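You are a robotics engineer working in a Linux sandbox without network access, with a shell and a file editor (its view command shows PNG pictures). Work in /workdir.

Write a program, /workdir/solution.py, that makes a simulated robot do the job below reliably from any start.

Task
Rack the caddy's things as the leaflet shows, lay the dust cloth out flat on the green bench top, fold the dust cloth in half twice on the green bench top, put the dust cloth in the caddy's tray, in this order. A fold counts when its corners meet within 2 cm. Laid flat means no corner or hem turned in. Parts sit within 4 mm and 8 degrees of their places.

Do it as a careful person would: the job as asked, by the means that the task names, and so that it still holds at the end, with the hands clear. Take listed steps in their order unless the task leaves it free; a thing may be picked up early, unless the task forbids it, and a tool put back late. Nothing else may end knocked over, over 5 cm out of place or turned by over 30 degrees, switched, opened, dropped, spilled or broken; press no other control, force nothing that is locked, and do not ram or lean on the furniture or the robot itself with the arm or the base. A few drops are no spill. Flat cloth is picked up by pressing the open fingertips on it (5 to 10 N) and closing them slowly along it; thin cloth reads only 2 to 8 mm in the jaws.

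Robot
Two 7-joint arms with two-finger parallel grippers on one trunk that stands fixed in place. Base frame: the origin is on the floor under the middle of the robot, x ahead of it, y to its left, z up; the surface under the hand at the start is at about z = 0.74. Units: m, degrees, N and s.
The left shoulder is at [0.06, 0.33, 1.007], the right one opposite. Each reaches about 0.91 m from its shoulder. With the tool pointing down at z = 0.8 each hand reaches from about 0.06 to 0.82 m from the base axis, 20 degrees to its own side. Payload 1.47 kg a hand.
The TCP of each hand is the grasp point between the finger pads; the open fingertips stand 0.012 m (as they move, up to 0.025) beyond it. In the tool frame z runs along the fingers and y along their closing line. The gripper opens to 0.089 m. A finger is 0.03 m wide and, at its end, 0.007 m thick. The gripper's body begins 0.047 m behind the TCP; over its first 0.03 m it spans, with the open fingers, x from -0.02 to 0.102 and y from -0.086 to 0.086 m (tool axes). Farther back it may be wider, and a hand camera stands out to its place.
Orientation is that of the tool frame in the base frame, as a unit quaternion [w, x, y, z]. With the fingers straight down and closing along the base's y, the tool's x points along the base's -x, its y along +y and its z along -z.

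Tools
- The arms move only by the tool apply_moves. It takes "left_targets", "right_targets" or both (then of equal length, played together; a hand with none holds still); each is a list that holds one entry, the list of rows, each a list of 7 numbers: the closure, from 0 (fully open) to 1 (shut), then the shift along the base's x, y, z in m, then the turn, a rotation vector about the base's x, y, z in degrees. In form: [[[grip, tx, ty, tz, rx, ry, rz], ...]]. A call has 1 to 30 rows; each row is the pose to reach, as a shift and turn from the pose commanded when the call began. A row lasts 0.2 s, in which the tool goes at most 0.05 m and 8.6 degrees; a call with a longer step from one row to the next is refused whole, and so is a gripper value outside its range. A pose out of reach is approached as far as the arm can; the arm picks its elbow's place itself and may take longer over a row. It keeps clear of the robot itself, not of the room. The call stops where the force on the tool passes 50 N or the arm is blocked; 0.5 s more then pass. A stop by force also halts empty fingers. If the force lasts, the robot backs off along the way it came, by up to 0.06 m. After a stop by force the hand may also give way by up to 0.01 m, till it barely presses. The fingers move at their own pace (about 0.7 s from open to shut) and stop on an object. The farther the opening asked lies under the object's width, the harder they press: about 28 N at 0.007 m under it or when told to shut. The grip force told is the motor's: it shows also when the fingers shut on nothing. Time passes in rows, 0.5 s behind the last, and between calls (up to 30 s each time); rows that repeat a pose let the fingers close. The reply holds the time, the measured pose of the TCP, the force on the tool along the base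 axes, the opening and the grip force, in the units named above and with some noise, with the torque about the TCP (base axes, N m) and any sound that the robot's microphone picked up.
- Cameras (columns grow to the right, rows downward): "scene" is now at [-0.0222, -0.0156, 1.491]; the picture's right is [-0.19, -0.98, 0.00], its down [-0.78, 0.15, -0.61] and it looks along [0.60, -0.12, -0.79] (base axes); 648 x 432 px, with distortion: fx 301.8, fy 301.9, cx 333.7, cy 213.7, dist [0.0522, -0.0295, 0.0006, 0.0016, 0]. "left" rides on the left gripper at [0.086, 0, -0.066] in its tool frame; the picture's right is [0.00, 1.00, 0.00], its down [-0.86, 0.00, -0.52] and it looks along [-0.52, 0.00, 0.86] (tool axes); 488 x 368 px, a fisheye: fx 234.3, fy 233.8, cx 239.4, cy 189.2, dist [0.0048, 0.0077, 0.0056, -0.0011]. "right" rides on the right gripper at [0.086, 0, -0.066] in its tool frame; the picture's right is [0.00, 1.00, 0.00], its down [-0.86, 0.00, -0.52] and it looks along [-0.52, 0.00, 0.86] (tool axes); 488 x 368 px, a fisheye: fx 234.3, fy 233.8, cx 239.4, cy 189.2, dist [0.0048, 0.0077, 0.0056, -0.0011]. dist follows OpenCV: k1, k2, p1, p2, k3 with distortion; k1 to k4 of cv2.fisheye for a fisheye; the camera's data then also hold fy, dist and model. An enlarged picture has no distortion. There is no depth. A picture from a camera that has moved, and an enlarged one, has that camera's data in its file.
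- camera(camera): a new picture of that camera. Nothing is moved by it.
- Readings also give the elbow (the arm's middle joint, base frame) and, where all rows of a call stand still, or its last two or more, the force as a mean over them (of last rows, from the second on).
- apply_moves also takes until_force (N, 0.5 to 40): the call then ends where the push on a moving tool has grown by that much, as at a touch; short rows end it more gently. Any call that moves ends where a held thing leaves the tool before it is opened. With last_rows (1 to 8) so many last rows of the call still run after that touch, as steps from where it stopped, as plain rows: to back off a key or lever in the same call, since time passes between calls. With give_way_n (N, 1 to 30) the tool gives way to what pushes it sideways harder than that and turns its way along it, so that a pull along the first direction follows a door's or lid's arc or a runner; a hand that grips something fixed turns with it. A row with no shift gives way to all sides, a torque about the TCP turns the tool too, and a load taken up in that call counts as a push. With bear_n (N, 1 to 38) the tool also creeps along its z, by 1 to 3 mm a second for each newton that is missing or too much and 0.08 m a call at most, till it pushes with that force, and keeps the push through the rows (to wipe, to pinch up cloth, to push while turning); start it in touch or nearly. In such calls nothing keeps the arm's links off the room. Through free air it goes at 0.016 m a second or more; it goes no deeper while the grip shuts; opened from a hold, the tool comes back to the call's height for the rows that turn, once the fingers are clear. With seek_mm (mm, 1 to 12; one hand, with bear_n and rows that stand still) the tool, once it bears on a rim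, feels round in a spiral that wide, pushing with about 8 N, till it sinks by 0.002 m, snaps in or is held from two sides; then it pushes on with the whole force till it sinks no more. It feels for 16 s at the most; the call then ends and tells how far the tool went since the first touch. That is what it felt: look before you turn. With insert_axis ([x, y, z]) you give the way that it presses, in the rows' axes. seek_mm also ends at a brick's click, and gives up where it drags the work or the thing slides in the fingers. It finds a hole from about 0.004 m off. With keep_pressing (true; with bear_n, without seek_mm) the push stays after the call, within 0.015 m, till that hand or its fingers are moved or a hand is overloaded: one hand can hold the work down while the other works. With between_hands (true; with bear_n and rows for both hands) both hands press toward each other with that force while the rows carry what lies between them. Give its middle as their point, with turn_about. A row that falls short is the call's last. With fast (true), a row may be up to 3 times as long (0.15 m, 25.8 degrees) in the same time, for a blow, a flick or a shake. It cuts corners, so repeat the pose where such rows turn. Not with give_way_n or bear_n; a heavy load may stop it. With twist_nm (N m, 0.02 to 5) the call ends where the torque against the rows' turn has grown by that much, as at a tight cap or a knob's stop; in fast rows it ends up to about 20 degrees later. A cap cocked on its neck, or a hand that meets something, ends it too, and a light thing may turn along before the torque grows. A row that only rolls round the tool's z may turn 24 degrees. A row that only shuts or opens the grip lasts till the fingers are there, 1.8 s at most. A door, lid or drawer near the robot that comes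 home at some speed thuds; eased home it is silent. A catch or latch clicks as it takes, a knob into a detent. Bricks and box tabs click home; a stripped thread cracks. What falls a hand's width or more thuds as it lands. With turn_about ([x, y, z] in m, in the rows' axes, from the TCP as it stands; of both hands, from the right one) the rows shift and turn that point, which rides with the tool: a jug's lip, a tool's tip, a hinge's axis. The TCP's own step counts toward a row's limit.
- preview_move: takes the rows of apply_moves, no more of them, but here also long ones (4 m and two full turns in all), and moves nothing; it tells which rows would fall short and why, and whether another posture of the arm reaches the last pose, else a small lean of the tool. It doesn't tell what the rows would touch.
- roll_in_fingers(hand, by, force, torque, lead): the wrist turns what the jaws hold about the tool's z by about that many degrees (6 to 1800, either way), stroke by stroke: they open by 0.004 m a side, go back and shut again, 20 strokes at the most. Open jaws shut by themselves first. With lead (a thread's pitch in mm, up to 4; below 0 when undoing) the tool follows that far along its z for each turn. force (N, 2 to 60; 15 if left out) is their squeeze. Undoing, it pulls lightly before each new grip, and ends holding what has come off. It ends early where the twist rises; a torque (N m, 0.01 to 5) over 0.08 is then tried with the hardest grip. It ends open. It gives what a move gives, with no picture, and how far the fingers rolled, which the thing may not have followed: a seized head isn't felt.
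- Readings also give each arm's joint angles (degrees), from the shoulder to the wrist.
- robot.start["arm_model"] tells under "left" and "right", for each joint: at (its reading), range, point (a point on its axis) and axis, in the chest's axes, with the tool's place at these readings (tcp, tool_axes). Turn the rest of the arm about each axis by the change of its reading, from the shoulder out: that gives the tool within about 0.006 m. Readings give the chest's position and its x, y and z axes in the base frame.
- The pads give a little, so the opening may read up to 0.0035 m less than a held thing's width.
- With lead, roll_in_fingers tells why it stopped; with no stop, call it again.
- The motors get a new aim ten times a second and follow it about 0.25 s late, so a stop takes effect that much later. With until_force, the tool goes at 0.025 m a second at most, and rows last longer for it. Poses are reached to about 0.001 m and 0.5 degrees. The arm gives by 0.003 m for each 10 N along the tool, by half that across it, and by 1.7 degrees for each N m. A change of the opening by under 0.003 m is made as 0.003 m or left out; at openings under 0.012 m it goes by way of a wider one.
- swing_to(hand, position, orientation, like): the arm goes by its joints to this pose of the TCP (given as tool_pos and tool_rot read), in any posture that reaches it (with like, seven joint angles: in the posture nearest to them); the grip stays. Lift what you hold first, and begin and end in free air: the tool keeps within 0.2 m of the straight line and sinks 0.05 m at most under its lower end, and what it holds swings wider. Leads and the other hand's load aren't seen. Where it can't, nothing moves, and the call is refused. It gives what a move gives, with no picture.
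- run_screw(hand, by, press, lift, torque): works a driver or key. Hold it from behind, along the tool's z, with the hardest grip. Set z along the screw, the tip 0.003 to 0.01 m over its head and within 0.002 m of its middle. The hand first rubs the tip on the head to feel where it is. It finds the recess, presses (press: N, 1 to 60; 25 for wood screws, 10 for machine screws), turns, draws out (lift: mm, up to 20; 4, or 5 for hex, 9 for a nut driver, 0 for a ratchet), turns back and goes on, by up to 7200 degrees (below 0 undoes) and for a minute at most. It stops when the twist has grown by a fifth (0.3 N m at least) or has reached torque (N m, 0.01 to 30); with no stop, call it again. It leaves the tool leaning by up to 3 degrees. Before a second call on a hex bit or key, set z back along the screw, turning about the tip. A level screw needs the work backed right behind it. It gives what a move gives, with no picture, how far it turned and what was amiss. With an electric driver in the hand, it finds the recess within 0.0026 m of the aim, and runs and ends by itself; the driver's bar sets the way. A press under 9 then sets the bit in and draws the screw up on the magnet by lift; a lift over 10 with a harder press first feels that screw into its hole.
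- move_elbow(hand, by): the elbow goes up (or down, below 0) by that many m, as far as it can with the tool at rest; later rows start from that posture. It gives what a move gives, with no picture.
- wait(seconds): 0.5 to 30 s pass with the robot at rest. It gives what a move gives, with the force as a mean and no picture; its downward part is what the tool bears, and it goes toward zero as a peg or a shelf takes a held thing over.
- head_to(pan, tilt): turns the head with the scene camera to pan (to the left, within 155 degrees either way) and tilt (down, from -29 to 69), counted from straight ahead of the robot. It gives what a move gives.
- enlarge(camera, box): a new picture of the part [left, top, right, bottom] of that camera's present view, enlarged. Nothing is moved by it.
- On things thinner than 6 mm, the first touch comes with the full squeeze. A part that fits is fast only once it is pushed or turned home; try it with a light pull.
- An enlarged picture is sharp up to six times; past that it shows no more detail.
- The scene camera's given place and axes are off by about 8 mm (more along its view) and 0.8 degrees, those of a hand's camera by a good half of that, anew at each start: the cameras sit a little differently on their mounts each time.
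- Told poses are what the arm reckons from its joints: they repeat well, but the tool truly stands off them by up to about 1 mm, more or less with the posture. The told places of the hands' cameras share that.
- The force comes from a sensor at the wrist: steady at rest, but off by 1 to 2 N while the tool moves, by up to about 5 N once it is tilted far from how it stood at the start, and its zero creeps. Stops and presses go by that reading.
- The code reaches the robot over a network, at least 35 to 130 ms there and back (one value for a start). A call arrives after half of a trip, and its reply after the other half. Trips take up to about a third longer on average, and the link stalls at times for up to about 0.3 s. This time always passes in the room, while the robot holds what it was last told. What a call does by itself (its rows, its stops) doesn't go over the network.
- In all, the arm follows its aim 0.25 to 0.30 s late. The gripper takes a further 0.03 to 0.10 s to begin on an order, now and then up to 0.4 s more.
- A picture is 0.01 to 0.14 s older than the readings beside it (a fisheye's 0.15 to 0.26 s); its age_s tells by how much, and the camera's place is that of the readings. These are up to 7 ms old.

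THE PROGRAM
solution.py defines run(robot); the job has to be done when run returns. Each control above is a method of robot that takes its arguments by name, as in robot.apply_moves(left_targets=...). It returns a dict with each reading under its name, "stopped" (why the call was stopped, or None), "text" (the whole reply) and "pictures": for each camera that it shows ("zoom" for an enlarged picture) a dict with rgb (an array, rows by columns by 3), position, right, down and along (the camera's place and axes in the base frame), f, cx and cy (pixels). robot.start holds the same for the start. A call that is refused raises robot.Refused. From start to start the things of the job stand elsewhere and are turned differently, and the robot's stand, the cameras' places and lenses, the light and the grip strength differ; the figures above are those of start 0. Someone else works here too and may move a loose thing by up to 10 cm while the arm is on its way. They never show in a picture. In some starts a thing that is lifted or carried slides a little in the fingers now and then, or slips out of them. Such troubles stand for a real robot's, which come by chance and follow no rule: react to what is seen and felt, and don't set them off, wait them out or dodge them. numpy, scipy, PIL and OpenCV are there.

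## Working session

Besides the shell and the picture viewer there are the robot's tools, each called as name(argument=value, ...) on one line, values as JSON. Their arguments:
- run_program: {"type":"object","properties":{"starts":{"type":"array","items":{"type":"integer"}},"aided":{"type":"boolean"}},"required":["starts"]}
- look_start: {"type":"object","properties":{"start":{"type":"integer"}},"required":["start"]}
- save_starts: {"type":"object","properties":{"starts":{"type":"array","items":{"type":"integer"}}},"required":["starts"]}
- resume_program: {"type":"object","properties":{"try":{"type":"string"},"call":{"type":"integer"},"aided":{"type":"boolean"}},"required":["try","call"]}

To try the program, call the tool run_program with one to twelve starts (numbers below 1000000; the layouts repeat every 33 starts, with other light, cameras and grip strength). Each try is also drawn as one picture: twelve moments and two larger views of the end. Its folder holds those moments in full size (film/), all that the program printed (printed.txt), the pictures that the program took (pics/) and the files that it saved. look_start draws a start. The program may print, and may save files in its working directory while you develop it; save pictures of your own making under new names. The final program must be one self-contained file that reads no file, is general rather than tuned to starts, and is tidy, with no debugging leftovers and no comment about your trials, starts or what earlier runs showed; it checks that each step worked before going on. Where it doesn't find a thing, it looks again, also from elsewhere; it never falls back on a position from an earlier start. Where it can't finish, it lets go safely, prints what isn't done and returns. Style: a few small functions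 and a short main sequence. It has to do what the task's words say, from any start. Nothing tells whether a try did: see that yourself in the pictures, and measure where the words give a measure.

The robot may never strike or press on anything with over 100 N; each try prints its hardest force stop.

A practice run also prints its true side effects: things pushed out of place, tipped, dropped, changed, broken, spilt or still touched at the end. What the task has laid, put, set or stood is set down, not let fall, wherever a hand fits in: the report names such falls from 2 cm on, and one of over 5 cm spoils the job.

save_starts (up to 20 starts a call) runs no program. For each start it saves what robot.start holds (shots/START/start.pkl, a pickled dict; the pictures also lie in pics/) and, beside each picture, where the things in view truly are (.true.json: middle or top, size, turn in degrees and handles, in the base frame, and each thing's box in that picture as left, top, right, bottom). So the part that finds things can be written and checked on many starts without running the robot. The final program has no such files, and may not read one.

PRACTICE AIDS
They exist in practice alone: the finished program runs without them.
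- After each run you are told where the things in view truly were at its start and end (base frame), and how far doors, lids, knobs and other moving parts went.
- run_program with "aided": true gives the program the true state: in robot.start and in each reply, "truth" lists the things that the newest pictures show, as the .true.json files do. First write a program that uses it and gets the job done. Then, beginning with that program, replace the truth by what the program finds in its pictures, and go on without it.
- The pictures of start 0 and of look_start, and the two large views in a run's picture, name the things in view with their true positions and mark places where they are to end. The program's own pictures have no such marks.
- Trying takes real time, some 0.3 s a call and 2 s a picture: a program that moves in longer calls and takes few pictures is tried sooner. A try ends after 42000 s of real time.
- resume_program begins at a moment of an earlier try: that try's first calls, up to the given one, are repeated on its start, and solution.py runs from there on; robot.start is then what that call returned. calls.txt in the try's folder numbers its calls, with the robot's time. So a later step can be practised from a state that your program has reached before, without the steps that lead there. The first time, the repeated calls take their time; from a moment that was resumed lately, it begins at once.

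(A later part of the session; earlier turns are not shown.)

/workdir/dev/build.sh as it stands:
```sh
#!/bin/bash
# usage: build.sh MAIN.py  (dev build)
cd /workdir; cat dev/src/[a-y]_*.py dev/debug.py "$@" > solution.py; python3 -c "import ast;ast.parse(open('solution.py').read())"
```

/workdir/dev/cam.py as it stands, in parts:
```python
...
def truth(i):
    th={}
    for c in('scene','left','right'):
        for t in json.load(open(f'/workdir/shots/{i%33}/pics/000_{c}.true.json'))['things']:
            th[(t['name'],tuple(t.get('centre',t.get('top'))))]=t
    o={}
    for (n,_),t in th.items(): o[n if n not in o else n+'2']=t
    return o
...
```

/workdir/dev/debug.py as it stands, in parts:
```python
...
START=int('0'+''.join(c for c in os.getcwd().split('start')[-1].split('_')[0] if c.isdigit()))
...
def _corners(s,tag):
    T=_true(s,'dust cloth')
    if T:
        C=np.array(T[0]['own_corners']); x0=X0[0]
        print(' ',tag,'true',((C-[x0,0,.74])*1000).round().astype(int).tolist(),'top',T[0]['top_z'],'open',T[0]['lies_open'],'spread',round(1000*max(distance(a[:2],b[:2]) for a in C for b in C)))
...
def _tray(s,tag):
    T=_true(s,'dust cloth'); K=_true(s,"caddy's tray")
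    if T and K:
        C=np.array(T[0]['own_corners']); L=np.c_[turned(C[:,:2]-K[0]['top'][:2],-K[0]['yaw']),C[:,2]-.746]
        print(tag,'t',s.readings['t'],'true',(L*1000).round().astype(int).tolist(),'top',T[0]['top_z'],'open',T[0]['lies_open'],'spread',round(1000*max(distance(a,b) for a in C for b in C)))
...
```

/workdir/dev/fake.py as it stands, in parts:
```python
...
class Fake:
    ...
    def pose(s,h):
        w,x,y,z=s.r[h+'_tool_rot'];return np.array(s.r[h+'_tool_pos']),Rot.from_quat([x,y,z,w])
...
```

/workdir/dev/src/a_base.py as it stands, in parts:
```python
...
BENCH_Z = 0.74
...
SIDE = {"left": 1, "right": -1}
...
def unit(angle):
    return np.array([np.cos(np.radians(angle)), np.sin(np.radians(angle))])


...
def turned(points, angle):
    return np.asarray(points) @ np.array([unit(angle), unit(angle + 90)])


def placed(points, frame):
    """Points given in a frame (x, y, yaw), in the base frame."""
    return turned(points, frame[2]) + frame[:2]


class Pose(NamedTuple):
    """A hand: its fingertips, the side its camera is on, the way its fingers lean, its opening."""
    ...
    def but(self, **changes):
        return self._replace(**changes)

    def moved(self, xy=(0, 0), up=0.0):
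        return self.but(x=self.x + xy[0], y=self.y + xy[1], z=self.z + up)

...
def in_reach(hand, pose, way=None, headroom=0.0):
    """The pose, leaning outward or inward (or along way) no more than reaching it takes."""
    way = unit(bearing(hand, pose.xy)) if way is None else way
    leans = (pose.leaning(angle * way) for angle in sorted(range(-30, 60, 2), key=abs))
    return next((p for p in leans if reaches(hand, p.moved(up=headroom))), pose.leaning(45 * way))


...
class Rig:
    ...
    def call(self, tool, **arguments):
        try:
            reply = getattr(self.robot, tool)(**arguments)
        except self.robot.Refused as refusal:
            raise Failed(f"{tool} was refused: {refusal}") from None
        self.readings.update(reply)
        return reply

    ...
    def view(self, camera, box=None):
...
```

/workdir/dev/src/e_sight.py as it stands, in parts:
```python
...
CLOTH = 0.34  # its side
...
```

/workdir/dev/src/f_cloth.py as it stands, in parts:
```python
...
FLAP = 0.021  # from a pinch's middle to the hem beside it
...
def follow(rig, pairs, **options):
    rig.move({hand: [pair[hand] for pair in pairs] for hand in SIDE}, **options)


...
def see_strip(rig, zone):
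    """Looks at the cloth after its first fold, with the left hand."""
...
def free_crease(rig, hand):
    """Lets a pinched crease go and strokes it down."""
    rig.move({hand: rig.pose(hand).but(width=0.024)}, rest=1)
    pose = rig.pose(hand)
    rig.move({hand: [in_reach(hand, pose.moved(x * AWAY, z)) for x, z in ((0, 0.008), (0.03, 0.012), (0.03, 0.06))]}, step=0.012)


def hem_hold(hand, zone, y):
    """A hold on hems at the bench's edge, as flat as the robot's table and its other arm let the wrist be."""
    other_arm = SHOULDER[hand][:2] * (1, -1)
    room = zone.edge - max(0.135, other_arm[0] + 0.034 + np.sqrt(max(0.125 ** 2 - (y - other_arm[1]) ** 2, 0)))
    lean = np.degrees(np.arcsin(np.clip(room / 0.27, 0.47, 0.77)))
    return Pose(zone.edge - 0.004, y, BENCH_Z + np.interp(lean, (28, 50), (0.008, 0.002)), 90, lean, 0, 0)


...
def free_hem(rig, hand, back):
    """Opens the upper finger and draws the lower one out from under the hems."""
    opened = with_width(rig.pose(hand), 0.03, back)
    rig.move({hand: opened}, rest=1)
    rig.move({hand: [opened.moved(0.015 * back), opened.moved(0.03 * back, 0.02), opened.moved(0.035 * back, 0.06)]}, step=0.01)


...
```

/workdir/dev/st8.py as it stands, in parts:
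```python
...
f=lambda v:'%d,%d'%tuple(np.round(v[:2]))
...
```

View /tmp/a.png

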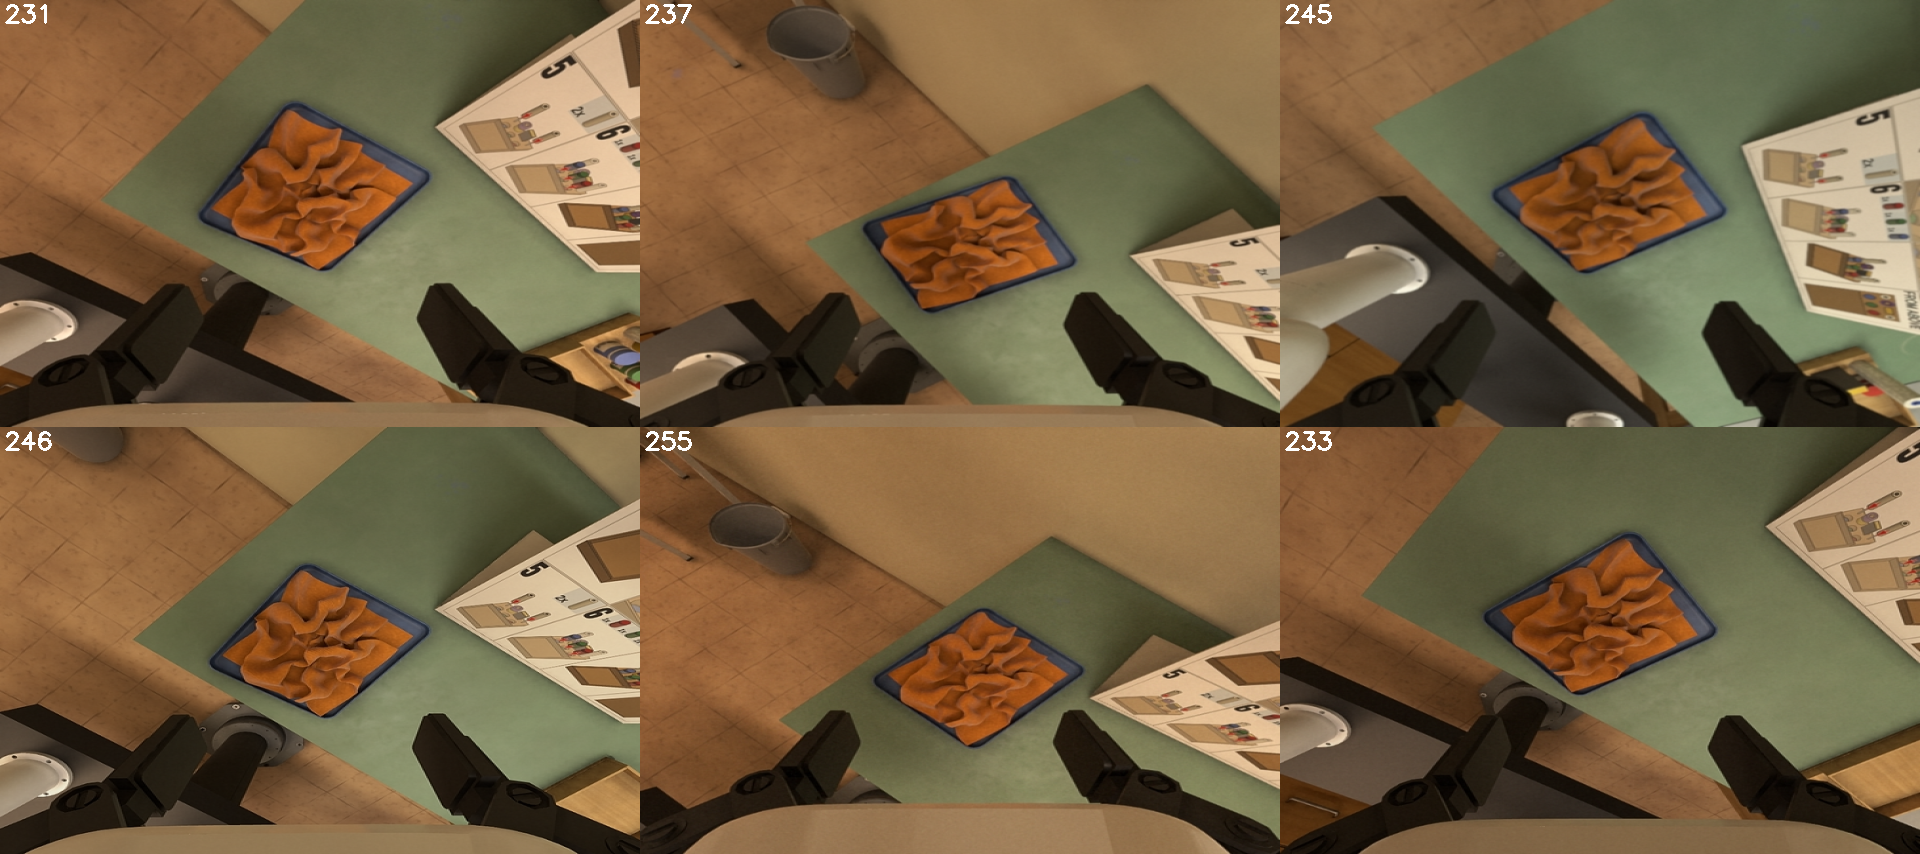

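```bash
cd /workdir; cat > dev/m_034.py <<'E'

STARTS=[264+k for k in (0,3,5,7,9,12,16,18,21,25,27,30)]
K=STARTS.index(START) if START in STARTS else 0
ARCH=K%2; VARIANT='BH'[ARCH]
def look(rig,tag):
    rig.call('enlarge',camera='scene',box=[100,100,548,400]); _corners(rig,'K '+tag)
def fold_again(rig, zone, strip):
    way = strip[2]
    see_strip(rig, zone); _corners(rig,'K strip')
    grip_hem(rig, "left", hem_hold("left", zone, placed((0, FLAP - CLOTH / 2), strip)[1])); look(rig,'grip')
    near, far = rig.pose("left"), rig.pose("right").but(lean_x=0, lean_y=0)

    def mirrored(xy, spring):
        return placed(turned(xy - strip[:2], -way) * (1, -1) + spring, strip)

    near_goal = Pose(*mirrored(near.xy, (0.006, 0.005)), BENCH_Z + 0.016, 270 + 2 * way, *min(near.lean_x, 38) * unit(2 * way), 0)
    far_goal = Pose(*mirrored(far.xy, (0, -0.004)), BENCH_Z + 0.016, far.yaw - 180, width=0)

    def pair(share, z, turn):
        left, right = (Pose(*np.add(a, share * np.subtract(b, a))).but(z=BENCH_Z + z, yaw=a.yaw + turn * (b.yaw - a.yaw))
                       for a, b in ((near, near_goal), (far, far_goal)))
        slack = np.sin(np.pi * turn)
        return {"left": left, "right": in_reach("right", right.moved(-0.012 * slack * unit(way), -0.015 * slack * (share > 0.2)))}

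    keys=(((0.02, 0.025, 0.08), (0.1, 0.06, 0.3), (0.25, 0.1, 0.45), (0.5, 0.115, 0.5),(0.6, 0.11, 0.7), (0.75, 0.09, 0.9), (0.9, 0.05, 1), (0.97, 0.026, 1), (1, 0.016, 1)),
          ((0.02, 0.025, 0.08), (0.1, 0.065, 0.3), (0.25, 0.11, 0.45), (0.5, 0.13, 0.5),(0.6, 0.125, 0.7), (0.75, 0.103, 0.9), (0.9, 0.06, 1), (0.97, 0.03, 1), (1, 0.016, 1)))[ARCH]
    for a,b in ((0,3),(3,4),(4,6),(6,7),(7,9)):
        follow(rig, [pair(*key) for key in keys[a:b]], step=0.02, roll=True); look(rig,f's{keys[b-1][0]}')
    check_cloth_held(rig, SIDE)
    free_crease(rig, "right"); look(rig,'crease')
    free_hem(rig, "left", -unit(way)); look(rig,'free')
_gh=grip_hem
def grip_hem(rig,hand,hold):
    if hand=='right': _corners(rig,'K pushed')
    _gh(rig,hand,hold)
    if hand=='right': look(rig,'grip2')
_cc=check_cloth_held
def check_cloth_held(rig,hands):
    who=sys._getframe(1).f_code.co_name
    if who=='lay_packet': rig.view('right'); _tray(rig,'K laid')
    if who=='lift_packet': look(rig,'lifted')
    _cc(rig,hands)
E
dev/build.sh dev/m_034.py; python3 -c "print([264+k for k in (0,3,5,7,9,12,16,18,21,25,27,30)])"
```

```text
[264, 267, 269, 271, 273, 276, 280, 282, 285, 289, 291, 294]
```

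run_program(starts=[264,267,269,271,273,276,280,282,285,289,291,294], aided=true)

```text
start 264: the program ran to its end; ended at 501 s after 270 calls; force stops 0; side effects: none; picture: runs/034_start264/film.png
truly, at the start (base frame, m): blue tester pot middle [0.452, -0.427, 0.774], turned -7.0 degrees; green tester pot middle [0.47, -0.282, 0.774], turned -7.0 degrees; red tester pot middle [0.615, -0.3, 0.774], turned -7.0 degrees; roller sleeve middle [0.606, -0.373, 0.796], turned -97.0 degrees; roller sleeve middle [0.597, -0.445, 0.796], turned -97.0 degrees; yellow edging tape middle [0.539, -0.324, 0.758], turned -97.0 degrees; purple edging tape middle [0.529, -0.403, 0.758], turned -97.0 degrees; sanding sponge middle [0.461, -0.355, 0.783], turned 173.0 degrees; dust cloth middle [0.606, 0.198, 0.757], its own corners [[0.7, 0.323, 0.745], [0.493, 0.284, 0.745], [0.498, 0.08, 0.755], [0.723, 0.114, 0.745]], 43% lying open; green bench top top [0.721, -0.12, 0.74], turned -90.0 degrees; caddy's tray top [0.534, -0.364, 0.746], turned -97.0 degrees; cloth tray middle [0.606, 0.196, 0.748], turned -81.0 degrees; paint caddy middle [0.59, -0.371, 0.775], turned -97.0 degrees
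truly, at the end (base frame, m): blue tester pot middle [0.688, -0.316, 0.774], turned 65.0 degrees; green tester pot middle [0.677, -0.385, 0.774], turned 74.0 degrees; red tester pot middle [0.667, -0.458, 0.774], turned 67.0 degrees; roller sleeve middle [0.745, -0.305, 0.816], turned -100.0 degrees; roller sleeve middle [0.721, -0.483, 0.816], turned -100.0 degrees; yellow edging tape middle [0.738, -0.358, 0.778], turned -127.0 degrees; purple edging tape middle [0.738, -0.358, 0.802], turned -105.0 degrees; sanding sponge middle [0.728, -0.424, 0.783], turned 83.0 degrees; dust cloth middle [0.534, -0.361, 0.753], its own corners [[0.46, -0.276, 0.747], [0.459, -0.287, 0.749], [0.459, -0.275, 0.749], [0.46, -0.283, 0.753]], 25% lying open; green bench top top [0.721, -0.12, 0.74], turned -90.0 degrees; caddy's tray top [0.532, -0.367, 0.746], turned -97.0 degrees

start 267: the program ran to its end; ended at 491 s after 273 calls; force stops 0; side effects: none; picture: runs/034_start267/film.png
truly, at the start (base frame, m): blue tester pot middle [0.771, -0.338, 0.774], turned 156.0 degrees; green tester pot middle [0.711, -0.471, 0.774], turned 156.0 degrees; red tester pot middle [0.578, -0.412, 0.774], turned 156.0 degrees; roller sleeve middle [0.608, -0.345, 0.796], turned 66.0 degrees; roller sleeve middle [0.637, -0.279, 0.796], turned 66.0 degrees; yellow edging tape middle [0.658, -0.412, 0.758], turned 66.0 degrees; purple edging tape middle [0.691, -0.338, 0.758], turned 66.0 degrees; sanding sponge middle [0.741, -0.404, 0.783], turned -24.0 degrees; dust cloth middle [0.586, 0.356, 0.757], its own corners [[0.717, 0.442, 0.745], [0.509, 0.475, 0.745], [0.445, 0.281, 0.755], [0.668, 0.238, 0.745]], 43% lying open; green bench top top [0.721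, 0.08, 0.74], turned -90.0 degrees; caddy's tray top [0.674, -0.375, 0.746], turned 66.0 degrees; cloth tray middle [0.586, 0.354, 0.748], turned -100.0 degrees
truly, at the end (base frame, m): blue tester pot middle [0.51, -0.385, 0.774], turned 70.0 degrees; green tester pot middle [0.538, -0.318, 0.774], turned 78.0 degrees; red tester pot middle [0.568, -0.253, 0.774], turned 61.0 degrees; roller sleeve middle [0.452, -0.378, 0.816], turned 70.0 degrees; roller sleeve middle [0.525, -0.213, 0.816], turned 67.0 degrees; yellow edging tape middle [0.473, -0.329, 0.778], turned 114.0 degrees; purple edging tape middle [0.473, -0.329, 0.802], turned 86.0 degrees; sanding sponge middle [0.498, -0.268, 0.783], turned 66.0 degrees; dust cloth middle [0.679, -0.373, 0.755], its own corners [[0.781, -0.339, 0.747], [0.769, -0.333, 0.75], [0.774, -0.335, 0.75], [0.768, -0.341, 0.753]], 23% lying open; green bench top top [0.721, 0.08, 0.74], turned -90.0 degrees; caddy's tray top [0.674, -0.378, 0.746], turned 66.0 degrees

start 269: the program ran to its end; ended at 518 s after 290 calls; force stops 0; side effects: none; picture: runs/034_start269/film.png
truly, at the start (base frame, m): blue tester pot middle [0.785, -0.399, 0.774], turned 158.0 degrees; green tester pot middle [0.731, -0.534, 0.774], turned 158.0 degrees; red tester pot middle [0.595, -0.481, 0.774], turned 158.0 degrees; roller sleeve middle [0.622, -0.413, 0.796], turned 68.0 degrees; roller sleeve middle [0.649, -0.345, 0.796], turned 68.0 degrees; yellow edging tape middle [0.675, -0.477, 0.758], turned 68.0 degrees; purple edging tape middle [0.705, -0.402, 0.758], turned 68.0 degrees; sanding sponge middle [0.758, -0.467, 0.783], turned -22.0 degrees; dust cloth middle [0.604, 0.392, 0.757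], its own corners [[0.714, 0.502, 0.745], [0.504, 0.492, 0.745], [0.481, 0.29, 0.755], [0.708, 0.293, 0.745]], 42% lying open; green bench top top [0.671, 0.03, 0.74], turned -90.0 degrees; caddy's tray top [0.69, -0.44, 0.746], turned 68.0 degrees
truly, at the end (base frame, m): blue tester pot middle [0.524, -0.456, 0.774], turned 72.0 degrees; green tester pot middle [0.547, -0.39, 0.774], turned 83.0 degrees; red tester pot middle [0.572, -0.323, 0.774], turned 98.0 degrees; roller sleeve middle [0.525, -0.287, 0.816], turned 78.0 degrees; roller sleeve middle [0.465, -0.456, 0.816], turned 71.0 degrees; yellow edging tape middle [0.482, -0.406, 0.778], turned 113.0 degrees; purple edging tape middle [0.483, -0.404, 0.802], turned 82.0 degrees; sanding sponge middle [0.505, -0.344, 0.783], turned 71.0 degrees; dust cloth middle [0.695, -0.442, 0.753], its own corners [[0.787, -0.38, 0.747], [0.777, -0.377, 0.749], [0.797, -0.388, 0.747], [0.784, -0.392, 0.754]], 26% lying open; green bench top top [0.671, 0.03, 0.74], turned -90.0 degrees; caddy's tray top [0.687, -0.437, 0.746], turned 71.0 degrees

start 271: the program ran to its end; ended at 486 s after 261 calls; force stops 0; side effects: none; picture: runs/034_start271/film.png
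truly, at the start (base frame, m): blue tester pot middle [0.424, -0.289, 0.774], turned -80.0 degrees; green tester pot middle [0.568, -0.265, 0.774], turned -80.0 degrees; red tester pot middle [0.592, -0.409, 0.774], turned -80.0 degrees; roller sleeve middle [0.52, -0.421, 0.796], turned -170.0 degrees; roller sleeve middle [0.448, -0.433, 0.796], turned -170.0 degrees; yellow edging tape middle [0.547, -0.342, 0.758], turned -170.0 degrees; purple edging tape middle [0.468, -0.355, 0.758], turned -170.0 degrees; sanding sponge middle [0.496, -0.277, 0.783], turned 100.0 degrees; dust cloth middle [0.6, 0.289, 0.757], its own corners [[0.718, 0.391, 0.745], [0.507, 0.397, 0.745], [0.469, 0.197, 0.755], [0.697, 0.183, 0.745]], 42% lying open; green bench top top [0.671, -0.02, 0.74], turned -90.0 degrees; caddy's tray top [0.508, -0.349, 0.746], turned -170.0 degrees; paint caddy middle [0.517, -0.405, 0.775], turned -170.0 degrees; cloth tray middle [0.6, 0.287, 0.748], turned -93.0 degrees; leaflet middle [0.808, -0.07, 0.873], turned -95.0 degrees
truly, at the end (base frame, m): blue tester pot middle [0.602, -0.483, 0.774], turned 8.0 degrees; green tester pot middle [0.532, -0.495, 0.774], turned 0.0 degrees; red tester pot middle [0.462, -0.506, 0.774], turned -35.0 degrees; roller sleeve middle [0.453, -0.564, 0.816], turned -171.0 degrees; roller sleeve middle [0.629, -0.534, 0.816], turned -171.0 degrees; yellow edging tape middle [0.575, -0.544, 0.778], turned 163.0 degrees; purple edging tape middle [0.575, -0.544, 0.802], turned -176.0 degrees; sanding sponge middle [0.513, -0.554, 0.783], turned -171.0 degrees; dust cloth middle [0.502, -0.341, 0.755], its own corners [[0.414, -0.285, 0.747], [0.415, -0.293, 0.748], [0.415, -0.284, 0.75], [0.42, -0.276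, 0.751]], 23% lying open; green bench top top [0.671, -0.02, 0.74], turned -90.0 degrees; caddy's tray top [0.507, -0.349, 0.746], turned -170.0 degrees

start 273: the program ran to its end; ended at 483 s after 266 calls; force stops 0; side effects: none; picture: runs/034_start273/film.png
truly, at the start (base frame, m): blue tester pot middle [0.617, -0.566, 0.774], turned 76.0 degrees; green tester pot middle [0.475, -0.532, 0.774], turned 76.0 degrees; red tester pot middle [0.51, -0.39, 0.774], turned 76.0 degrees; roller sleeve middle [0.581, -0.407, 0.796], turned -14.0 degrees; roller sleeve middle [0.652, -0.424, 0.796], turned -14.0 degrees; yellow edging tape middle [0.525, -0.469, 0.758], turned -14.0 degrees; purple edging tape middle [0.603, -0.488, 0.758], turned -14.0 degrees; sanding sponge middle [0.546, -0.549, 0.783], turned -104.0 degrees; dust cloth middle [0.708, 0.27, 0.757], its own corners [[0.775, 0.411, 0.745], [0.58, 0.331, 0.745], [0.626, 0.133, 0.755], [0.84, 0.212, 0.745]], 43% lying open; green bench top top [0.721, -0.07, 0.74], turned -90.0 degrees; caddy's tray top [0.564, -0.478, 0.746], turned -14.0 degrees; paint caddy middle [0.577, -0.423, 0.775], turned -14.0 degrees
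truly, at the end (base frame, m): blue tester pot middle [0.528, -0.322, 0.774], turned -13.0 degrees; green tester pot middle [0.599, -0.338, 0.774], turned -4.0 degrees; red tester pot middle [0.669, -0.355, 0.774], turned 55.0 degrees; roller sleeve middle [0.523, -0.263, 0.816], turned -11.0 degrees; roller sleeve middle [0.699, -0.304, 0.816], turned -10.0 degrees; yellow edging tape middle [0.577, -0.275, 0.778], turned 33.0 degrees; purple edging tape middle [0.577, -0.275, 0.802], turned 4.0 degrees; sanding sponge middle [0.639, -0.29, 0.783], turned -13.0 degrees; dust cloth middle [0.565, -0.466, 0.756], its own corners [[0.501, -0.382, 0.748], [0.501, -0.391, 0.753], [0.504, -0.384, 0.751], [0.515, -0.38, 0.751]], 23% lying open; green bench top top [0.721, -0.07, 0.74], turned -90.0 degrees; caddy's tray top [0.565, -0.48, 0.746], turned -13.0 degrees

start 276: the program ran to its end; ended at 515 s after 264 calls; force stops 0; side effects: none; picture: runs/034_start276/film.png
truly, at the start (base frame, m): blue tester pot middle [0.621, -0.763, 0.774], turned 63.0 degrees; green tester pot middle [0.49, -0.697, 0.774], turned 63.0 degrees; red tester pot middle [0.556, -0.567, 0.774], turned 63.0 degrees; roller sleeve middle [0.621, -0.6, 0.796], turned -27.0 degrees; roller sleeve middle [0.686, -0.633, 0.796], turned -27.0 degrees; yellow edging tape middle [0.553, -0.647, 0.758], turned -27.0 degrees; purple edging tape middle [0.624, -0.683, 0.758], turned -27.0 degrees; sanding sponge middle [0.556, -0.73, 0.783], turned -117.0 degrees; dust cloth middle [0.605, 0.165, 0.757], its own corners [[0.709, 0.282, 0.745], [0.5, 0.261, 0.745], [0.487, 0.057, 0.755], [0.714, 0.072, 0.745]], 42% lying open; green bench top top [0.721, -0.12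, 0.74], turned -90.0 degrees; caddy's tray top [0.588, -0.665, 0.746], turned -27.0 degrees; paint caddy middle [0.614, -0.614, 0.775], turned -27.0 degrees; cloth tray middle [0.605, 0.163, 0.748], turned -85.0 degrees
truly, at the end (base frame, m): blue tester pot middle [0.582, -0.501, 0.774], turned -25.0 degrees; green tester pot middle [0.648, -0.531, 0.774], turned -16.0 degrees; red tester pot middle [0.713, -0.562, 0.774], turned 38.0 degrees; roller sleeve middle [0.591, -0.442, 0.816], turned -26.0 degrees; roller sleeve middle [0.753, -0.518, 0.816], turned -26.0 degrees; yellow edging tape middle [0.639, -0.464, 0.778], turned 24.0 degrees; purple edging tape middle [0.639, -0.464, 0.802], turned -4.0 degrees; sanding sponge middle [0.698, -0.493, 0.783], turned -25.0 degrees; dust cloth middle [0.585, -0.662, 0.752], its own corners [[0.549, -0.557, 0.747], [0.544, -0.562, 0.748], [0.543, -0.557, 0.75], [0.545, -0.563, 0.752]], 27% lying open; green bench top top [0.721, -0.12, 0.74], turned -90.0 degrees; caddy's tray top [0.586, -0.664, 0.746], turned -25.0 degrees

start 280: the program ran to its end; ended at 476 s after 265 calls; force stops 0; side effects: none; picture: runs/034_start280/film.png
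truly, at the start (base frame, m): blue tester pot middle [0.532, -0.4, 0.774], turned -81.0 degrees; green tester pot middle [0.676, -0.377, 0.774], turned -81.0 degrees; red tester pot middle [0.699, -0.521, 0.774], turned -81.0 degrees; roller sleeve middle [0.627, -0.533, 0.796], turned -171.0 degrees; roller sleeve middle [0.555, -0.544, 0.796], turned -171.0 degrees; yellow edging tape middle [0.655, -0.454, 0.758], turned -171.0 degrees; purple edging tape middle [0.576, -0.467, 0.758], turned -171.0 degrees; sanding sponge middle [0.604, -0.388, 0.783], turned 99.0 degrees; dust cloth middle [0.597, 0.217, 0.757], its own corners [[0.738, 0.283, 0.745], [0.537, 0.346, 0.745], [0.446, 0.163, 0.755], [0.661, 0.088, 0.745]], 43% lying open; green bench top top [0.721, -0.12, 0.74], turned -90.0 degrees; caddy's tray top [0.615, -0.46, 0.746], turned -171.0 degrees; cloth tray middle [0.596, 0.215, 0.748], turned -109.0 degrees
truly, at the end (base frame, m): blue tester pot middle [0.71, -0.592, 0.774], turned 7.0 degrees; green tester pot middle [0.64, -0.605, 0.774], turned -3.0 degrees; red tester pot middle [0.57, -0.617, 0.774], turned -32.0 degrees; roller sleeve middle [0.737, -0.646, 0.816], turned -170.0 degrees; roller sleeve middle [0.56, -0.675, 0.816], turned -170.0 degrees; yellow edging tape middle [0.685, -0.654, 0.778], turned 163.0 degrees; purple edging tape middle [0.684, -0.654, 0.802], turned -175.0 degrees; sanding sponge middle [0.619, -0.665, 0.783], turned 10.0 degrees; dust cloth middle [0.63, -0.45, 0.754], its own corners [[0.686, -0.358, 0.747], [0.674, -0.361, 0.749], [0.679, -0.359, 0.749], [0.684, -0.363, 0.755]], 24% lying open; green bench top top [0.721, -0.12, 0.74], turned -90.0 degrees; caddy's tray top [0.616, -0.46, 0.746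], turned -171.0 degrees

start 282: the program ran to its end; ended at 524 s after 280 calls; force stops 0; side effects: none; picture: runs/034_start282/film.png
truly, at the start (base frame, m): blue tester pot middle [0.545, -0.002, 0.774], turned -88.0 degrees; green tester pot middle [0.69, 0.004, 0.774], turned -88.0 degrees; red tester pot middle [0.697, -0.142, 0.774], turned -88.0 degrees; roller sleeve middle [0.624, -0.145, 0.796], turned -178.0 degrees; roller sleeve middle [0.551, -0.148, 0.796], turned -178.0 degrees; yellow edging tape middle [0.661, -0.07, 0.758], turned -178.0 degrees; purple edging tape middle [0.581, -0.074, 0.758], turned -178.0 degrees; sanding sponge middle [0.618, 0.001, 0.783], turned 92.0 degrees; dust cloth middle [0.691, 0.281, 0.757], its own corners [[0.827, 0.359, 0.745], [0.621, 0.404, 0.745], [0.546, 0.215, 0.755], [0.766, 0.158, 0.745]], 42% lying open; green bench top top [0.821, 0.03, 0.74], turned -90.0 degrees; caddy's tray top [0.621, -0.072, 0.746], turned -178.0 degrees; cloth tray middle [0.691, 0.279, 0.748], turned -104.0 degrees
truly, at the end (base frame, m): blue tester pot middle [0.701, -0.215, 0.774], turned 4.0 degrees; green tester pot middle [0.629, -0.222, 0.774], turned 1.0 degrees; red tester pot middle [0.56, -0.229, 0.774], turned -45.0 degrees; roller sleeve middle [0.724, -0.268, 0.816], turned -178.0 degrees; roller sleeve middle [0.547, -0.286, 0.816], turned -169.0 degrees; yellow edging tape middle [0.67, -0.275, 0.778], turned 159.0 degrees; purple edging tape middle [0.67, -0.274, 0.802], turned 179.0 degrees; sanding sponge middle [0.607, -0.281, 0.783], turned 5.0 degrees; dust cloth middle [0.619, -0.069, 0.754], its own corners [[0.533, -0.004, 0.747], [0.533, -0.013, 0.749],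 [0.529, -0.011, 0.75], [0.536, 0.0, 0.751]], 25% lying open; green bench top top [0.821, 0.03, 0.74], turned -90.0 degrees; caddy's tray top [0.616, -0.075, 0.746], turned -174.0 degrees

start 285: the program ran to its end; ended at 512 s after 266 calls; force stops 0; side effects: none; picture: runs/034_start285/film.png
truly, at the start (base frame, m): blue tester pot middle [0.635, -0.641, 0.774], turned 32.0 degrees; green tester pot middle [0.556, -0.518, 0.774], turned 32.0 degrees; red tester pot middle [0.68, -0.44, 0.774], turned 32.0 degrees; roller sleeve middle [0.719, -0.501, 0.796], turned -58.0 degrees; roller sleeve middle [0.758, -0.563, 0.796], turned -58.0 degrees; yellow edging tape middle [0.636, -0.506, 0.758], turned -58.0 degrees; purple edging tape middle [0.679, -0.574, 0.758], turned -58.0 degrees; sanding sponge middle [0.595, -0.579, 0.783], turned -148.0 degrees; dust cloth middle [0.609, 0.321, 0.757], its own corners [[0.723, 0.427, 0.745], [0.513, 0.425, 0.745], [0.482, 0.224, 0.755], [0.71, 0.219, 0.745]], 42% lying open; green bench top top [0.771, -0.02, 0.74], turned -90.0 degrees; caddy's tray top [0.657, -0.54, 0.746], turned -58.0 degrees; cloth tray middle [0.609, 0.319, 0.748], turned -91.0 degrees
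truly, at the end (base frame, m): blue tester pot middle [0.73, -0.401, 0.774], turned -57.0 degrees; green tester pot middle [0.769, -0.462, 0.774], turned -48.0 degrees; red tester pot middle [0.809, -0.522, 0.774], turned -66.0 degrees; roller sleeve middle [0.768, -0.355, 0.816], turned -52.0 degrees; roller sleeve middle [0.866, -0.507, 0.816], turned -54.0 degrees; yellow edging tape middle [0.798, -0.4, 0.778], turned 0.0 degrees; purple edging tape middle [0.797, -0.4, 0.802], turned -46.0 degrees; sanding sponge middle [0.833, -0.456, 0.783], turned -57.0 degrees; dust cloth middle [0.663, -0.526, 0.758], its own corners [[0.667, -0.423, 0.747], [0.659, -0.431, 0.75], [0.673, -0.427, 0.751], [0.676, -0.424, 0.751]], 23% lying open; green bench top top [0.771, -0.02, 0.74], turned -90.0 degrees; caddy's tray top [0.648, -0.543, 0.746], turned -57.0 degrees

start 289: the program ran to its end; ended at 503 s after 280 calls; force stops 0; side effects: none; picture: runs/034_start289/film.png
truly, at the start (base frame, m): blue tester pot middle [0.608, -0.199, 0.774], turned -99.0 degrees; green tester pot middle [0.752, -0.222, 0.774], turned -99.0 degrees; red tester pot middle [0.73, -0.366, 0.774], turned -99.0 degrees; roller sleeve middle [0.657, -0.355, 0.796], turned 171.0 degrees; roller sleeve middle [0.585, -0.343, 0.796], turned 171.0 degrees; yellow edging tape middle [0.709, -0.289, 0.758], turned 171.0 degrees; purple edging tape middle [0.629, -0.276, 0.758], turned 171.0 degrees; sanding sponge middle [0.68, -0.211, 0.783], turned 81.0 degrees; dust cloth middle [0.714, 0.412, 0.757], its own corners [[0.841, 0.504, 0.745], [0.631, 0.527, 0.745], [0.577, 0.331, 0.755], [0.802, 0.298, 0.745]], 43% lying open; green bench top top [0.821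, 0.03, 0.74], turned -90.0 degrees; caddy's tray top [0.669, -0.283, 0.746], turned 171.0 degrees; paint caddy middle [0.66, -0.339, 0.775], turned 171.0 degrees
truly, at the end (base frame, m): blue tester pot middle [0.719, -0.442, 0.774], turned -8.0 degrees; green tester pot middle [0.649, -0.432, 0.774], turned -14.0 degrees; red tester pot middle [0.578, -0.422, 0.774], turned -50.0 degrees; roller sleeve middle [0.73, -0.499, 0.816], turned 174.0 degrees; roller sleeve middle [0.553, -0.475, 0.816], turned 175.0 degrees; yellow edging tape middle [0.676, -0.493, 0.778], turned 144.0 degrees; purple edging tape middle [0.675, -0.492, 0.802], turned 165.0 degrees; sanding sponge middle [0.612, -0.485, 0.783], turned -8.0 degrees; dust cloth middle [0.668, -0.267, 0.755], its own corners [[0.602, -0.187, 0.747], [0.596, -0.194, 0.748], [0.597, -0.19, 0.748], [0.612, -0.183, 0.75]], 25% lying open; green bench top top [0.821, 0.03, 0.74], turned -90.0 degrees; caddy's tray top [0.669, -0.286, 0.746], turned 172.0 degrees

start 291: the program ran to its end; ended at 520 s after 274 calls; force stops 0; side effects: none; picture: runs/034_start291/film.png
truly, at the start (base frame, m): blue tester pot middle [0.552, -0.232, 0.774], turned -120.0 degrees; green tester pot middle [0.679, -0.304, 0.774], turned -120.0 degrees; red tester pot middle [0.607, -0.431, 0.774], turned -120.0 degrees; roller sleeve middle [0.543, -0.395, 0.796], turned 150.0 degrees; roller sleeve middle [0.48, -0.359, 0.796], turned 150.0 degrees; yellow edging tape middle [0.614, -0.351, 0.758], turned 150.0 degrees; purple edging tape middle [0.544, -0.311, 0.758], turned 150.0 degrees; sanding sponge middle [0.615, -0.268, 0.783], turned 60.0 degrees; dust cloth middle [0.653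, 0.314, 0.757], its own corners [[0.779, 0.406, 0.745], [0.569, 0.428, 0.745], [0.516, 0.231, 0.755], [0.742, 0.2, 0.745]], 43% lying open; green bench top top [0.671, -0.02, 0.74], turned -90.0 degrees; caddy's tray top [0.579, -0.331, 0.746], turned 150.0 degrees; paint caddy middle [0.551, -0.381, 0.775], turned 150.0 degrees; cloth tray middle [0.653, 0.311, 0.748], turned -97.0 degrees
truly, at the end (base frame, m): blue tester pot middle [0.575, -0.499, 0.774], turned -30.0 degrees; green tester pot middle [0.511, -0.463, 0.774], turned -37.0 degrees; red tester pot middle [0.449, -0.428, 0.774], turned -74.0 degrees; roller sleeve middle [0.406, -0.468, 0.816], turned 151.0 degrees; roller sleeve middle [0.562, -0.556, 0.816], turned 151.0 degrees; yellow edging tape middle [0.516, -0.531, 0.778], turned 121.0 degrees; purple edging tape middle [0.516, -0.53, 0.802], turned 146.0 degrees; sanding sponge middle [0.459, -0.498, 0.783], turned -29.0 degrees; dust cloth middle [0.585, -0.322, 0.753], its own corners [[0.548, -0.218, 0.747], [0.544, -0.227, 0.749], [0.545, -0.227, 0.75], [0.552, -0.227, 0.752]], 24% lying open; green bench top top [0.671, -0.02, 0.74], turned -90.0 degrees; caddy's tray top [0.583, -0.334, 0.746], turned 151.0 degrees

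start 294: the program ran to its end; ended at 503 s after 280 calls; force stops 0; side effects: none; picture: runs/034_start294/film.png
truly, at the start (base frame, m): blue tester pot middle [0.819, -0.493, 0.774], turned 131.0 degrees; green tester pot middle [0.709, -0.59, 0.774], turned 131.0 degrees; red tester pot middle [0.613, -0.48, 0.774], turned 131.0 degrees; roller sleeve middle [0.668, -0.432, 0.796], turned 41.0 degrees; roller sleeve middle [0.723, -0.384, 0.796], turned 41.0 degrees; yellow edging tape middle [0.686, -0.513, 0.758], turned 41.0 degrees; purple edging tape middle [0.746, -0.46, 0.758], turned 41.0 degrees; sanding sponge middle [0.764, -0.542, 0.783], turned -49.0 degrees; dust cloth middle [0.573, 0.283, 0.757], its own corners [[0.652, 0.418, 0.745], [0.451, 0.356, 0.745], [0.479, 0.154, 0.755], [0.698, 0.213, 0.745]], 43% lying open; green bench top top [0.671, 0.03, 0.74], turned -90.0 degrees; caddy's tray top [0.716, -0.487, 0.746], turned 41.0 degrees; cloth tray middle [0.573, 0.281, 0.748], turned -74.0 degrees
truly, at the end (base frame, m): blue tester pot middle [0.563, -0.42, 0.774], turned 45.0 degrees; green tester pot middle [0.617, -0.373, 0.774], turned 56.0 degrees; red tester pot middle [0.671, -0.326, 0.774], turned 108.0 degrees; roller sleeve middle [0.514, -0.39, 0.816], turned 41.0 degrees; roller sleeve middle [0.649, -0.272, 0.816], turned 42.0 degrees; yellow edging tape middle [0.553, -0.354, 0.778], turned 95.0 degrees; purple edging tape middle [0.553, -0.354, 0.802], turned 65.0 degrees; sanding sponge middle [0.602, -0.31, 0.783], turned -139.0 degrees; dust cloth middle [0.701, -0.475, 0.754], its own corners [[0.598, -0.485, 0.747], [0.604, -0.491, 0.749], [0.597, -0.484, 0.748], [0.594, -0.478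, 0.749]], 25% lying open; green bench top top [0.671, 0.03, 0.74], turned -90.0 degrees; caddy's tray top [0.714, -0.484, 0.746], turned 41.0 degrees
```

```bash
cd /workdir; dev/py st8.py 034; dev/py br.py 034 | cut -c1-200 | grep '=='; cat > dev/k.py <<'E'
from st8 import *
for d in sorted(glob.glob(f'/workdir/runs/{sys.argv[1]}_start*'),key=lambda d:(open(d+'/log.txt').readline(),d)):
    L=open(d+'/log.txt').read().split('\n'); K={}
    for l in L:
        m=re.match(r'\s*K (\S+) .*?true (\[\[.*?\]\])',l)
        if m: K[m[1]]=np.array(json.loads(m[2]),float)
    if 'strip' not in K: continue
    g=lambda v:'%d,%d,%d'%tuple(np.round(v))
    print(d.split('start')[1],L[0][8:],'c1',*[f(K[k][1]-K['strip'][1]) for k in K if k[0]=='s' and k!='strip' or k in('crease','free')],'| c3-c2',*[g(K[k][3]-K[k][2]) for k in('strip','grip','s0.5','s1','free') if k in K],'| c2-c1',*[g(K[k][2]-K[k][1]) for k in('s1','free') if k in K])
    print('      tray',*[k+' '+f(K[k][0]-K[k][1])+' '+f(K[k][2]-K[k][1])+' '+f(K[k][3]-K[k][2]) for k in('pushed','grip2','lifted') if k in K])
E
dev/py k.py 034
```

```text
034/264 B S 3,10 4,6 F -2,2 : 3,9 -2,9 5,-5 =10 | I -81,69 : -1,11 -1,12 2,-7 =12 z [1 3 3 7] H11
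034/269 B S 4,10 2,6 F -4,-1 : 4,10 4,10 10,0 =17 | I -86,63 : 0,11 5,23 7,-11 =24 z [1 2 1 8] H22
034/273 B S 1,10 1,4 F 0,6 : 1,10 -3,1 9,5 =12 | I -81,72 : -2,9 0,7 10,6 =16 z [3 7 6 7] H18
034/280 B S 3,11 1,5 F -2,5 : 3,11 -4,0 8,5 =15 | I -87,74 : -1,12 -2,6 4,4 =12 z [ 1  3  3 10] H12
034/285 B S 1,11 0,1 F 0,5 : 1,11 4,4 5,7 =15 | I -87,66 : -3,12 4,13 -1,5 =18 z [1 4 5 6] H18
034/291 B S 1,9 2,3 F -1,11 : 2,8 -3,-5 10,5 =15 | I -86,73 : 0,10 1,0 7,4 =11 z [1 3 4 6] H11
034/267 H S 2,11 1,4 F -1,5 : 2,11 -1,4 9,0 =11 | I -81,68 : 1,13 0,6 8,-4 =15 z [1 4 4 8] H14
034/271 H S 2,9 2,1 F 0,5 : 3,9 0,4 9,6 =14 | I -82,70 : 0,7 1,8 7,7 =17 z [1 4 4 6] H18
034/276 H S 4,9 1,4 F -3,3 : 5,9 -5,-2 7,0 =15 | I -82,74 : 3,6 -3,4 5,-5 =9 z [1 3 4 6] H9
034/282 H S 3,8 1,4 F -3,3 : 3,8 -6,1 10,4 =12 | I -80,67 : 0,9 -4,3 8,10 =14 z [1 3 4 4] H14
034/289 H S 6,10 4,0 F -2,3 : 6,10 -4,-1 13,7 =18 | I -85,80 : 5,8 0,4 14,9 =19 z [1 2 2 5] H19
034/294 H S 3,9 2,3 F -2,3 : 3,8 -3,3 7,7 =12 | I -89,68 : -1,9 0,9 1,7 =16 z [1 3 2 3] H16
B F 6 [ 2.3  9.8 -0.7  3.2  7.8  2.8 14. ] [1.1 1.1 3.3 5.2 2.1 4.1 2.6]
B I 6 [-1.2 10.8  1.2 10.2  4.8  0.2 15.7] [1.1 1.1 2.5 7.2 3.6 6.6 4.4]
H F 6 [ 3.7  9.2 -3.2  1.5  9.2  4.  13.7] [1.4 1.1 2.1 2.4 2.  3.  2.4]
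H I 6 [ 1.3  8.7 -1.   5.7  7.2  4.  14.9] [2.1 2.2 1.8 2.2 3.9 6.1 3.3]
== 264(0) B take8 lay d82 d12 
== 269(5) B take9 ~ !LOST t=90.3 r:[0.4494, -0.4054, 0.8642] [16.0, 0.0, -0.0] F[0.2, 0.2,  lay d81 d10 
== 273(9) B take8 lay d86 d12 
== 280(16) B take8 lay d86 d12 
== 285(21) B take8 lay d82 d12 
== 291(27) B take8 lay d84 d10 
== 267(3) H take8 lay d82 d13 
== 271(7) H take8 lay d79 d12 
== 276(12) H take8 lay d82 d11 
== 282(18) H take8 lay d80 d10 
== 289(25) H take8 nudged lay d79 d12 
== 294(30) H take8 lay d81 d11 
264 B c1 0,0 0,0 0,0 0,0 1,2 -2,2 -2,2 | c3-c2 4,6,-5 4,6,-5 3,-1,-5 5,0,-4 5,-5,2 | c2-c1 11,-3,41 -2,9,1
      tray pushed 2,9 -3,9 3,-6 grip2 3,11 -1,11 1,-7 lifted -1,11 0,12 1,-7
269 B c1 0,0 0,0 0,0 0,0 -3,-1 -4,-1 -4,-1 | c3-c2 2,6,-2 3,6,-5 2,-1,-5 4,0,-3 10,0,2 | c2-c1 19,5,37 4,10,0
      tray pushed 3,10 6,20 6,-7 grip2 3,10 5,24 4,-10 lifted 0,10 1,24 3,-10
273 B c1 0,-1 0,-1 0,-1 0,-1 2,6 0,6 0,6 | c3-c2 1,4,-3 2,3,-3 2,-2,-3 4,1,-2 9,5,1 | c2-c1 12,-4,37 -3,1,4
      tray pushed 1,9 -3,2 9,5 grip2 2,10 -1,6 5,4 lifted -1,10 0,5 4,5
280 B c1 0,0 0,0 0,0 0,0 2,5 -2,5 -2,5 | c3-c2 1,5,-2 3,5,-4 2,-1,-5 4,0,-3 8,5,0 | c2-c1 11,-4,40 -4,0,6
      tray pushed 2,11 -5,0 7,7 grip2 -1,10 0,6 3,4 lifted -1,11 1,6 3,3
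285 B c1 0,0 0,0 0,0 0,0 1,5 0,5 0,5 | c3-c2 0,1,-2 2,1,-3 2,-2,-2 4,3,-2 5,7,-2 | c2-c1 17,2,35 4,4,7
      tray pushed 2,11 2,5 4,7 grip2 1,11 4,11 2,5 lifted 0,11 3,11 2,5
291 B c1 0,0 0,0 0,0 0,0 3,10 -1,10 -1,11 | c3-c2 2,3,-1 4,2,-5 5,-1,-4 6,3,-4 10,5,2 | c2-c1 12,-7,40 -3,-5,4
      tray pushed 2,8 -3,-4 9,6 grip2 2,9 -1,0 5,4 lifted -1,8 1,0 2,4
267 H c1 1,1 1,1 1,2 1,2 1,5 -1,5 -1,5 | c3-c2 1,4,-3 4,5,-4 2,-1,-5 5,0,-4 9,0,3 | c2-c1 15,-3,40 -1,4,1
      tray pushed 2,10 -2,3 7,-4 grip2 4,11 -2,5 4,-4 lifted -1,11 0,5 2,-4
271 H c1 0,0 0,0 0,0 0,0 1,5 0,5 0,5 | c3-c2 2,1,-4 3,1,-4 4,-1,-3 4,4,-3 9,6,3 | c2-c1 16,1,36 0,4,2
      tray pushed 2,9 -1,4 8,7 grip2 2,9 1,9 5,6 lifted 1,8 2,9 2,5
276 H c1 0,0 0,0 1,3 1,3 1,3 -3,3 -3,3 | c3-c2 1,4,-8 3,3,-3 3,-2,-3 4,3,-3 7,0,3 | c2-c1 10,-9,39 -5,-2,3
      tray pushed 4,9 -5,0 7,-1 grip2 2,9 -3,5 3,-3 lifted 0,9 0,5 1,-3
282 H c1 0,0 0,0 1,2 1,2 1,3 -3,2 -3,3 | c3-c2 1,4,-2 4,3,-5 4,-1,-4 5,2,-4 10,4,3 | c2-c1 9,-6,40 -6,1,1
      tray pushed 2,8 -6,1 10,10 grip2 4,9 -5,3 6,10 lifted 0,9 -1,2 2,11
289 H c1 0,0 0,-1 0,-1 0,-1 1,3 -2,3 -2,3 | c3-c2 4,0,-2 7,2,-6 7,-2,-5 7,3,-7 13,7,-2 | c2-c1 12,-4,42 -4,-1,8
      tray pushed 6,11 -5,1 14,9 grip2 3,10 -3,5 9,7 lifted 1,11 0,5 6,7
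294 H c1 0,-1 0,-1 0,-1 0,-1 1,2 -2,2 -2,3 | c3-c2 2,3,-4 3,3,-4 2,-2,-3 4,2,-2 7,7,-2 | c2-c1 12,-1,39 -3,3,7
      tray pushed 2,9 -4,3 6,9 grip2 2,10 -1,9 4,8 lifted 0,10 1,9 4,8
```

```bash
cd /workdir; cat > dev/l.py <<'E'
import glob,re,json,numpy as np,os
n=0
for d in sorted(glob.glob('/workdir/runs/0[23]*_start*')):
    try: L=open(d+'/log.txt').read().split('\n')
    except: continue
    s=int(d.split('start')[1].split('_')[0]); T={t['name']:t for t in __import__('cam').truth(s%33).values()} if 0 else None
    F=[np.array(re.search(r'\[(.*)\]',l)[1].split(),float) for l in L if l.startswith('survey t') and '[' in l]
    if not F: continue
    n+=1
    import cam
    T=[t for t in cam.truth(s%33).values() if t['name']=="caddy's tray"][0]; e=np.linalg.norm(F[0][:2]-T['top'][:2])
    first=[l for l in L if 'items ' in l][:1]
    out=[]
    if e>0.008: out.append(f'caddy off at first survey {e:.3f}')
    if first:
        P=np.array(re.findall(r'\((-?\d+), ?(-?\d+)\)',first[0].split('items')[1]),float)
        N=np.array([(73,-73),(-73,-73),(-73,73),(0,73),(73,73),(-40,0),(40,0),(0,-73)])
        if len(P) and np.linalg.norm(P[:,None]-N,axis=2).min(1).max()>4: out.append('item off '+first[0].split('items')[1])
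    k=sum(l.startswith('take') and ' False' in l for l in L)
    if k: out.append(f'takeFalse {k}')
    if out: print(d[14:],*out)
print(n)
E
dev/py l.py | cut -c1-200; grep -il "moved\b" runs/03[2-4]*/printed.txt | head -3; cat runs/034_start269/printed.txt | head
```

```text
029_start60 takeFalse 15
029_start71 takeFalse 1
031_start10 takeFalse 21
031_start12 takeFalse 4
031_start3 takeFalse 16
031_start4 takeFalse 1
031_start6 takeFalse 2
031_start60 takeFalse 1
031_start71 takeFalse 1
031_start73 takeFalse 15
76
```

```bash
cd /workdir; cat > dev/l.py <<'E'
import glob,re,json,numpy as np,os,cam
n=0; E=[]
for d in sorted(glob.glob('/workdir/runs/0[23]*_start*')):
    try: L=open(d+'/log.txt').read().split('\n')
    except: continue
    s=int(d.split('start')[1].split('_')[0])
    P=[l for l in L if l.startswith('pinched') and ' l:[' in l]
    if not P: continue
    n+=1; C=np.array([t for t in cam.truth(s%33).values() if t['name']=="dust cloth"][0]['own_corners'])
    p=np.array(json.loads(re.search(r'l:(\[.*?\])',P[0])[1])); e=np.linalg.norm(p[:2]-C[1,:2]); E.append(e)
    if abs(e-.03)>.012: print(d[14:],round(e,3))
    # caddy jumps between surveys that no slide explains
    F=[(i,np.array(re.search(r'\[(.*)\]',l)[1].split(),float)) for i,l in enumerate(L) if l.startswith('survey t') and '[' in l]
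    for (i,a),(j,b) in zip(F,F[1:]):
        if any(l.startswith(('take','insert','FOLD2')) for l in L[i:j]) and not any(l.startswith('INTRAY') for l in L[i:j]) and np.linalg.norm(a[:2]-b[:2])>.008: print(d[14:],'caddy jump',(b-a).round(3),[l[:12] for l in L[i+1:j] if l[0]!=' '][:4])
print(n,np.mean(E),np.std(E))
E
dev/py l.py | cut -c1-200 | tail -20
```

```text
129 0.036244650234965425 0.001689955472803633
```

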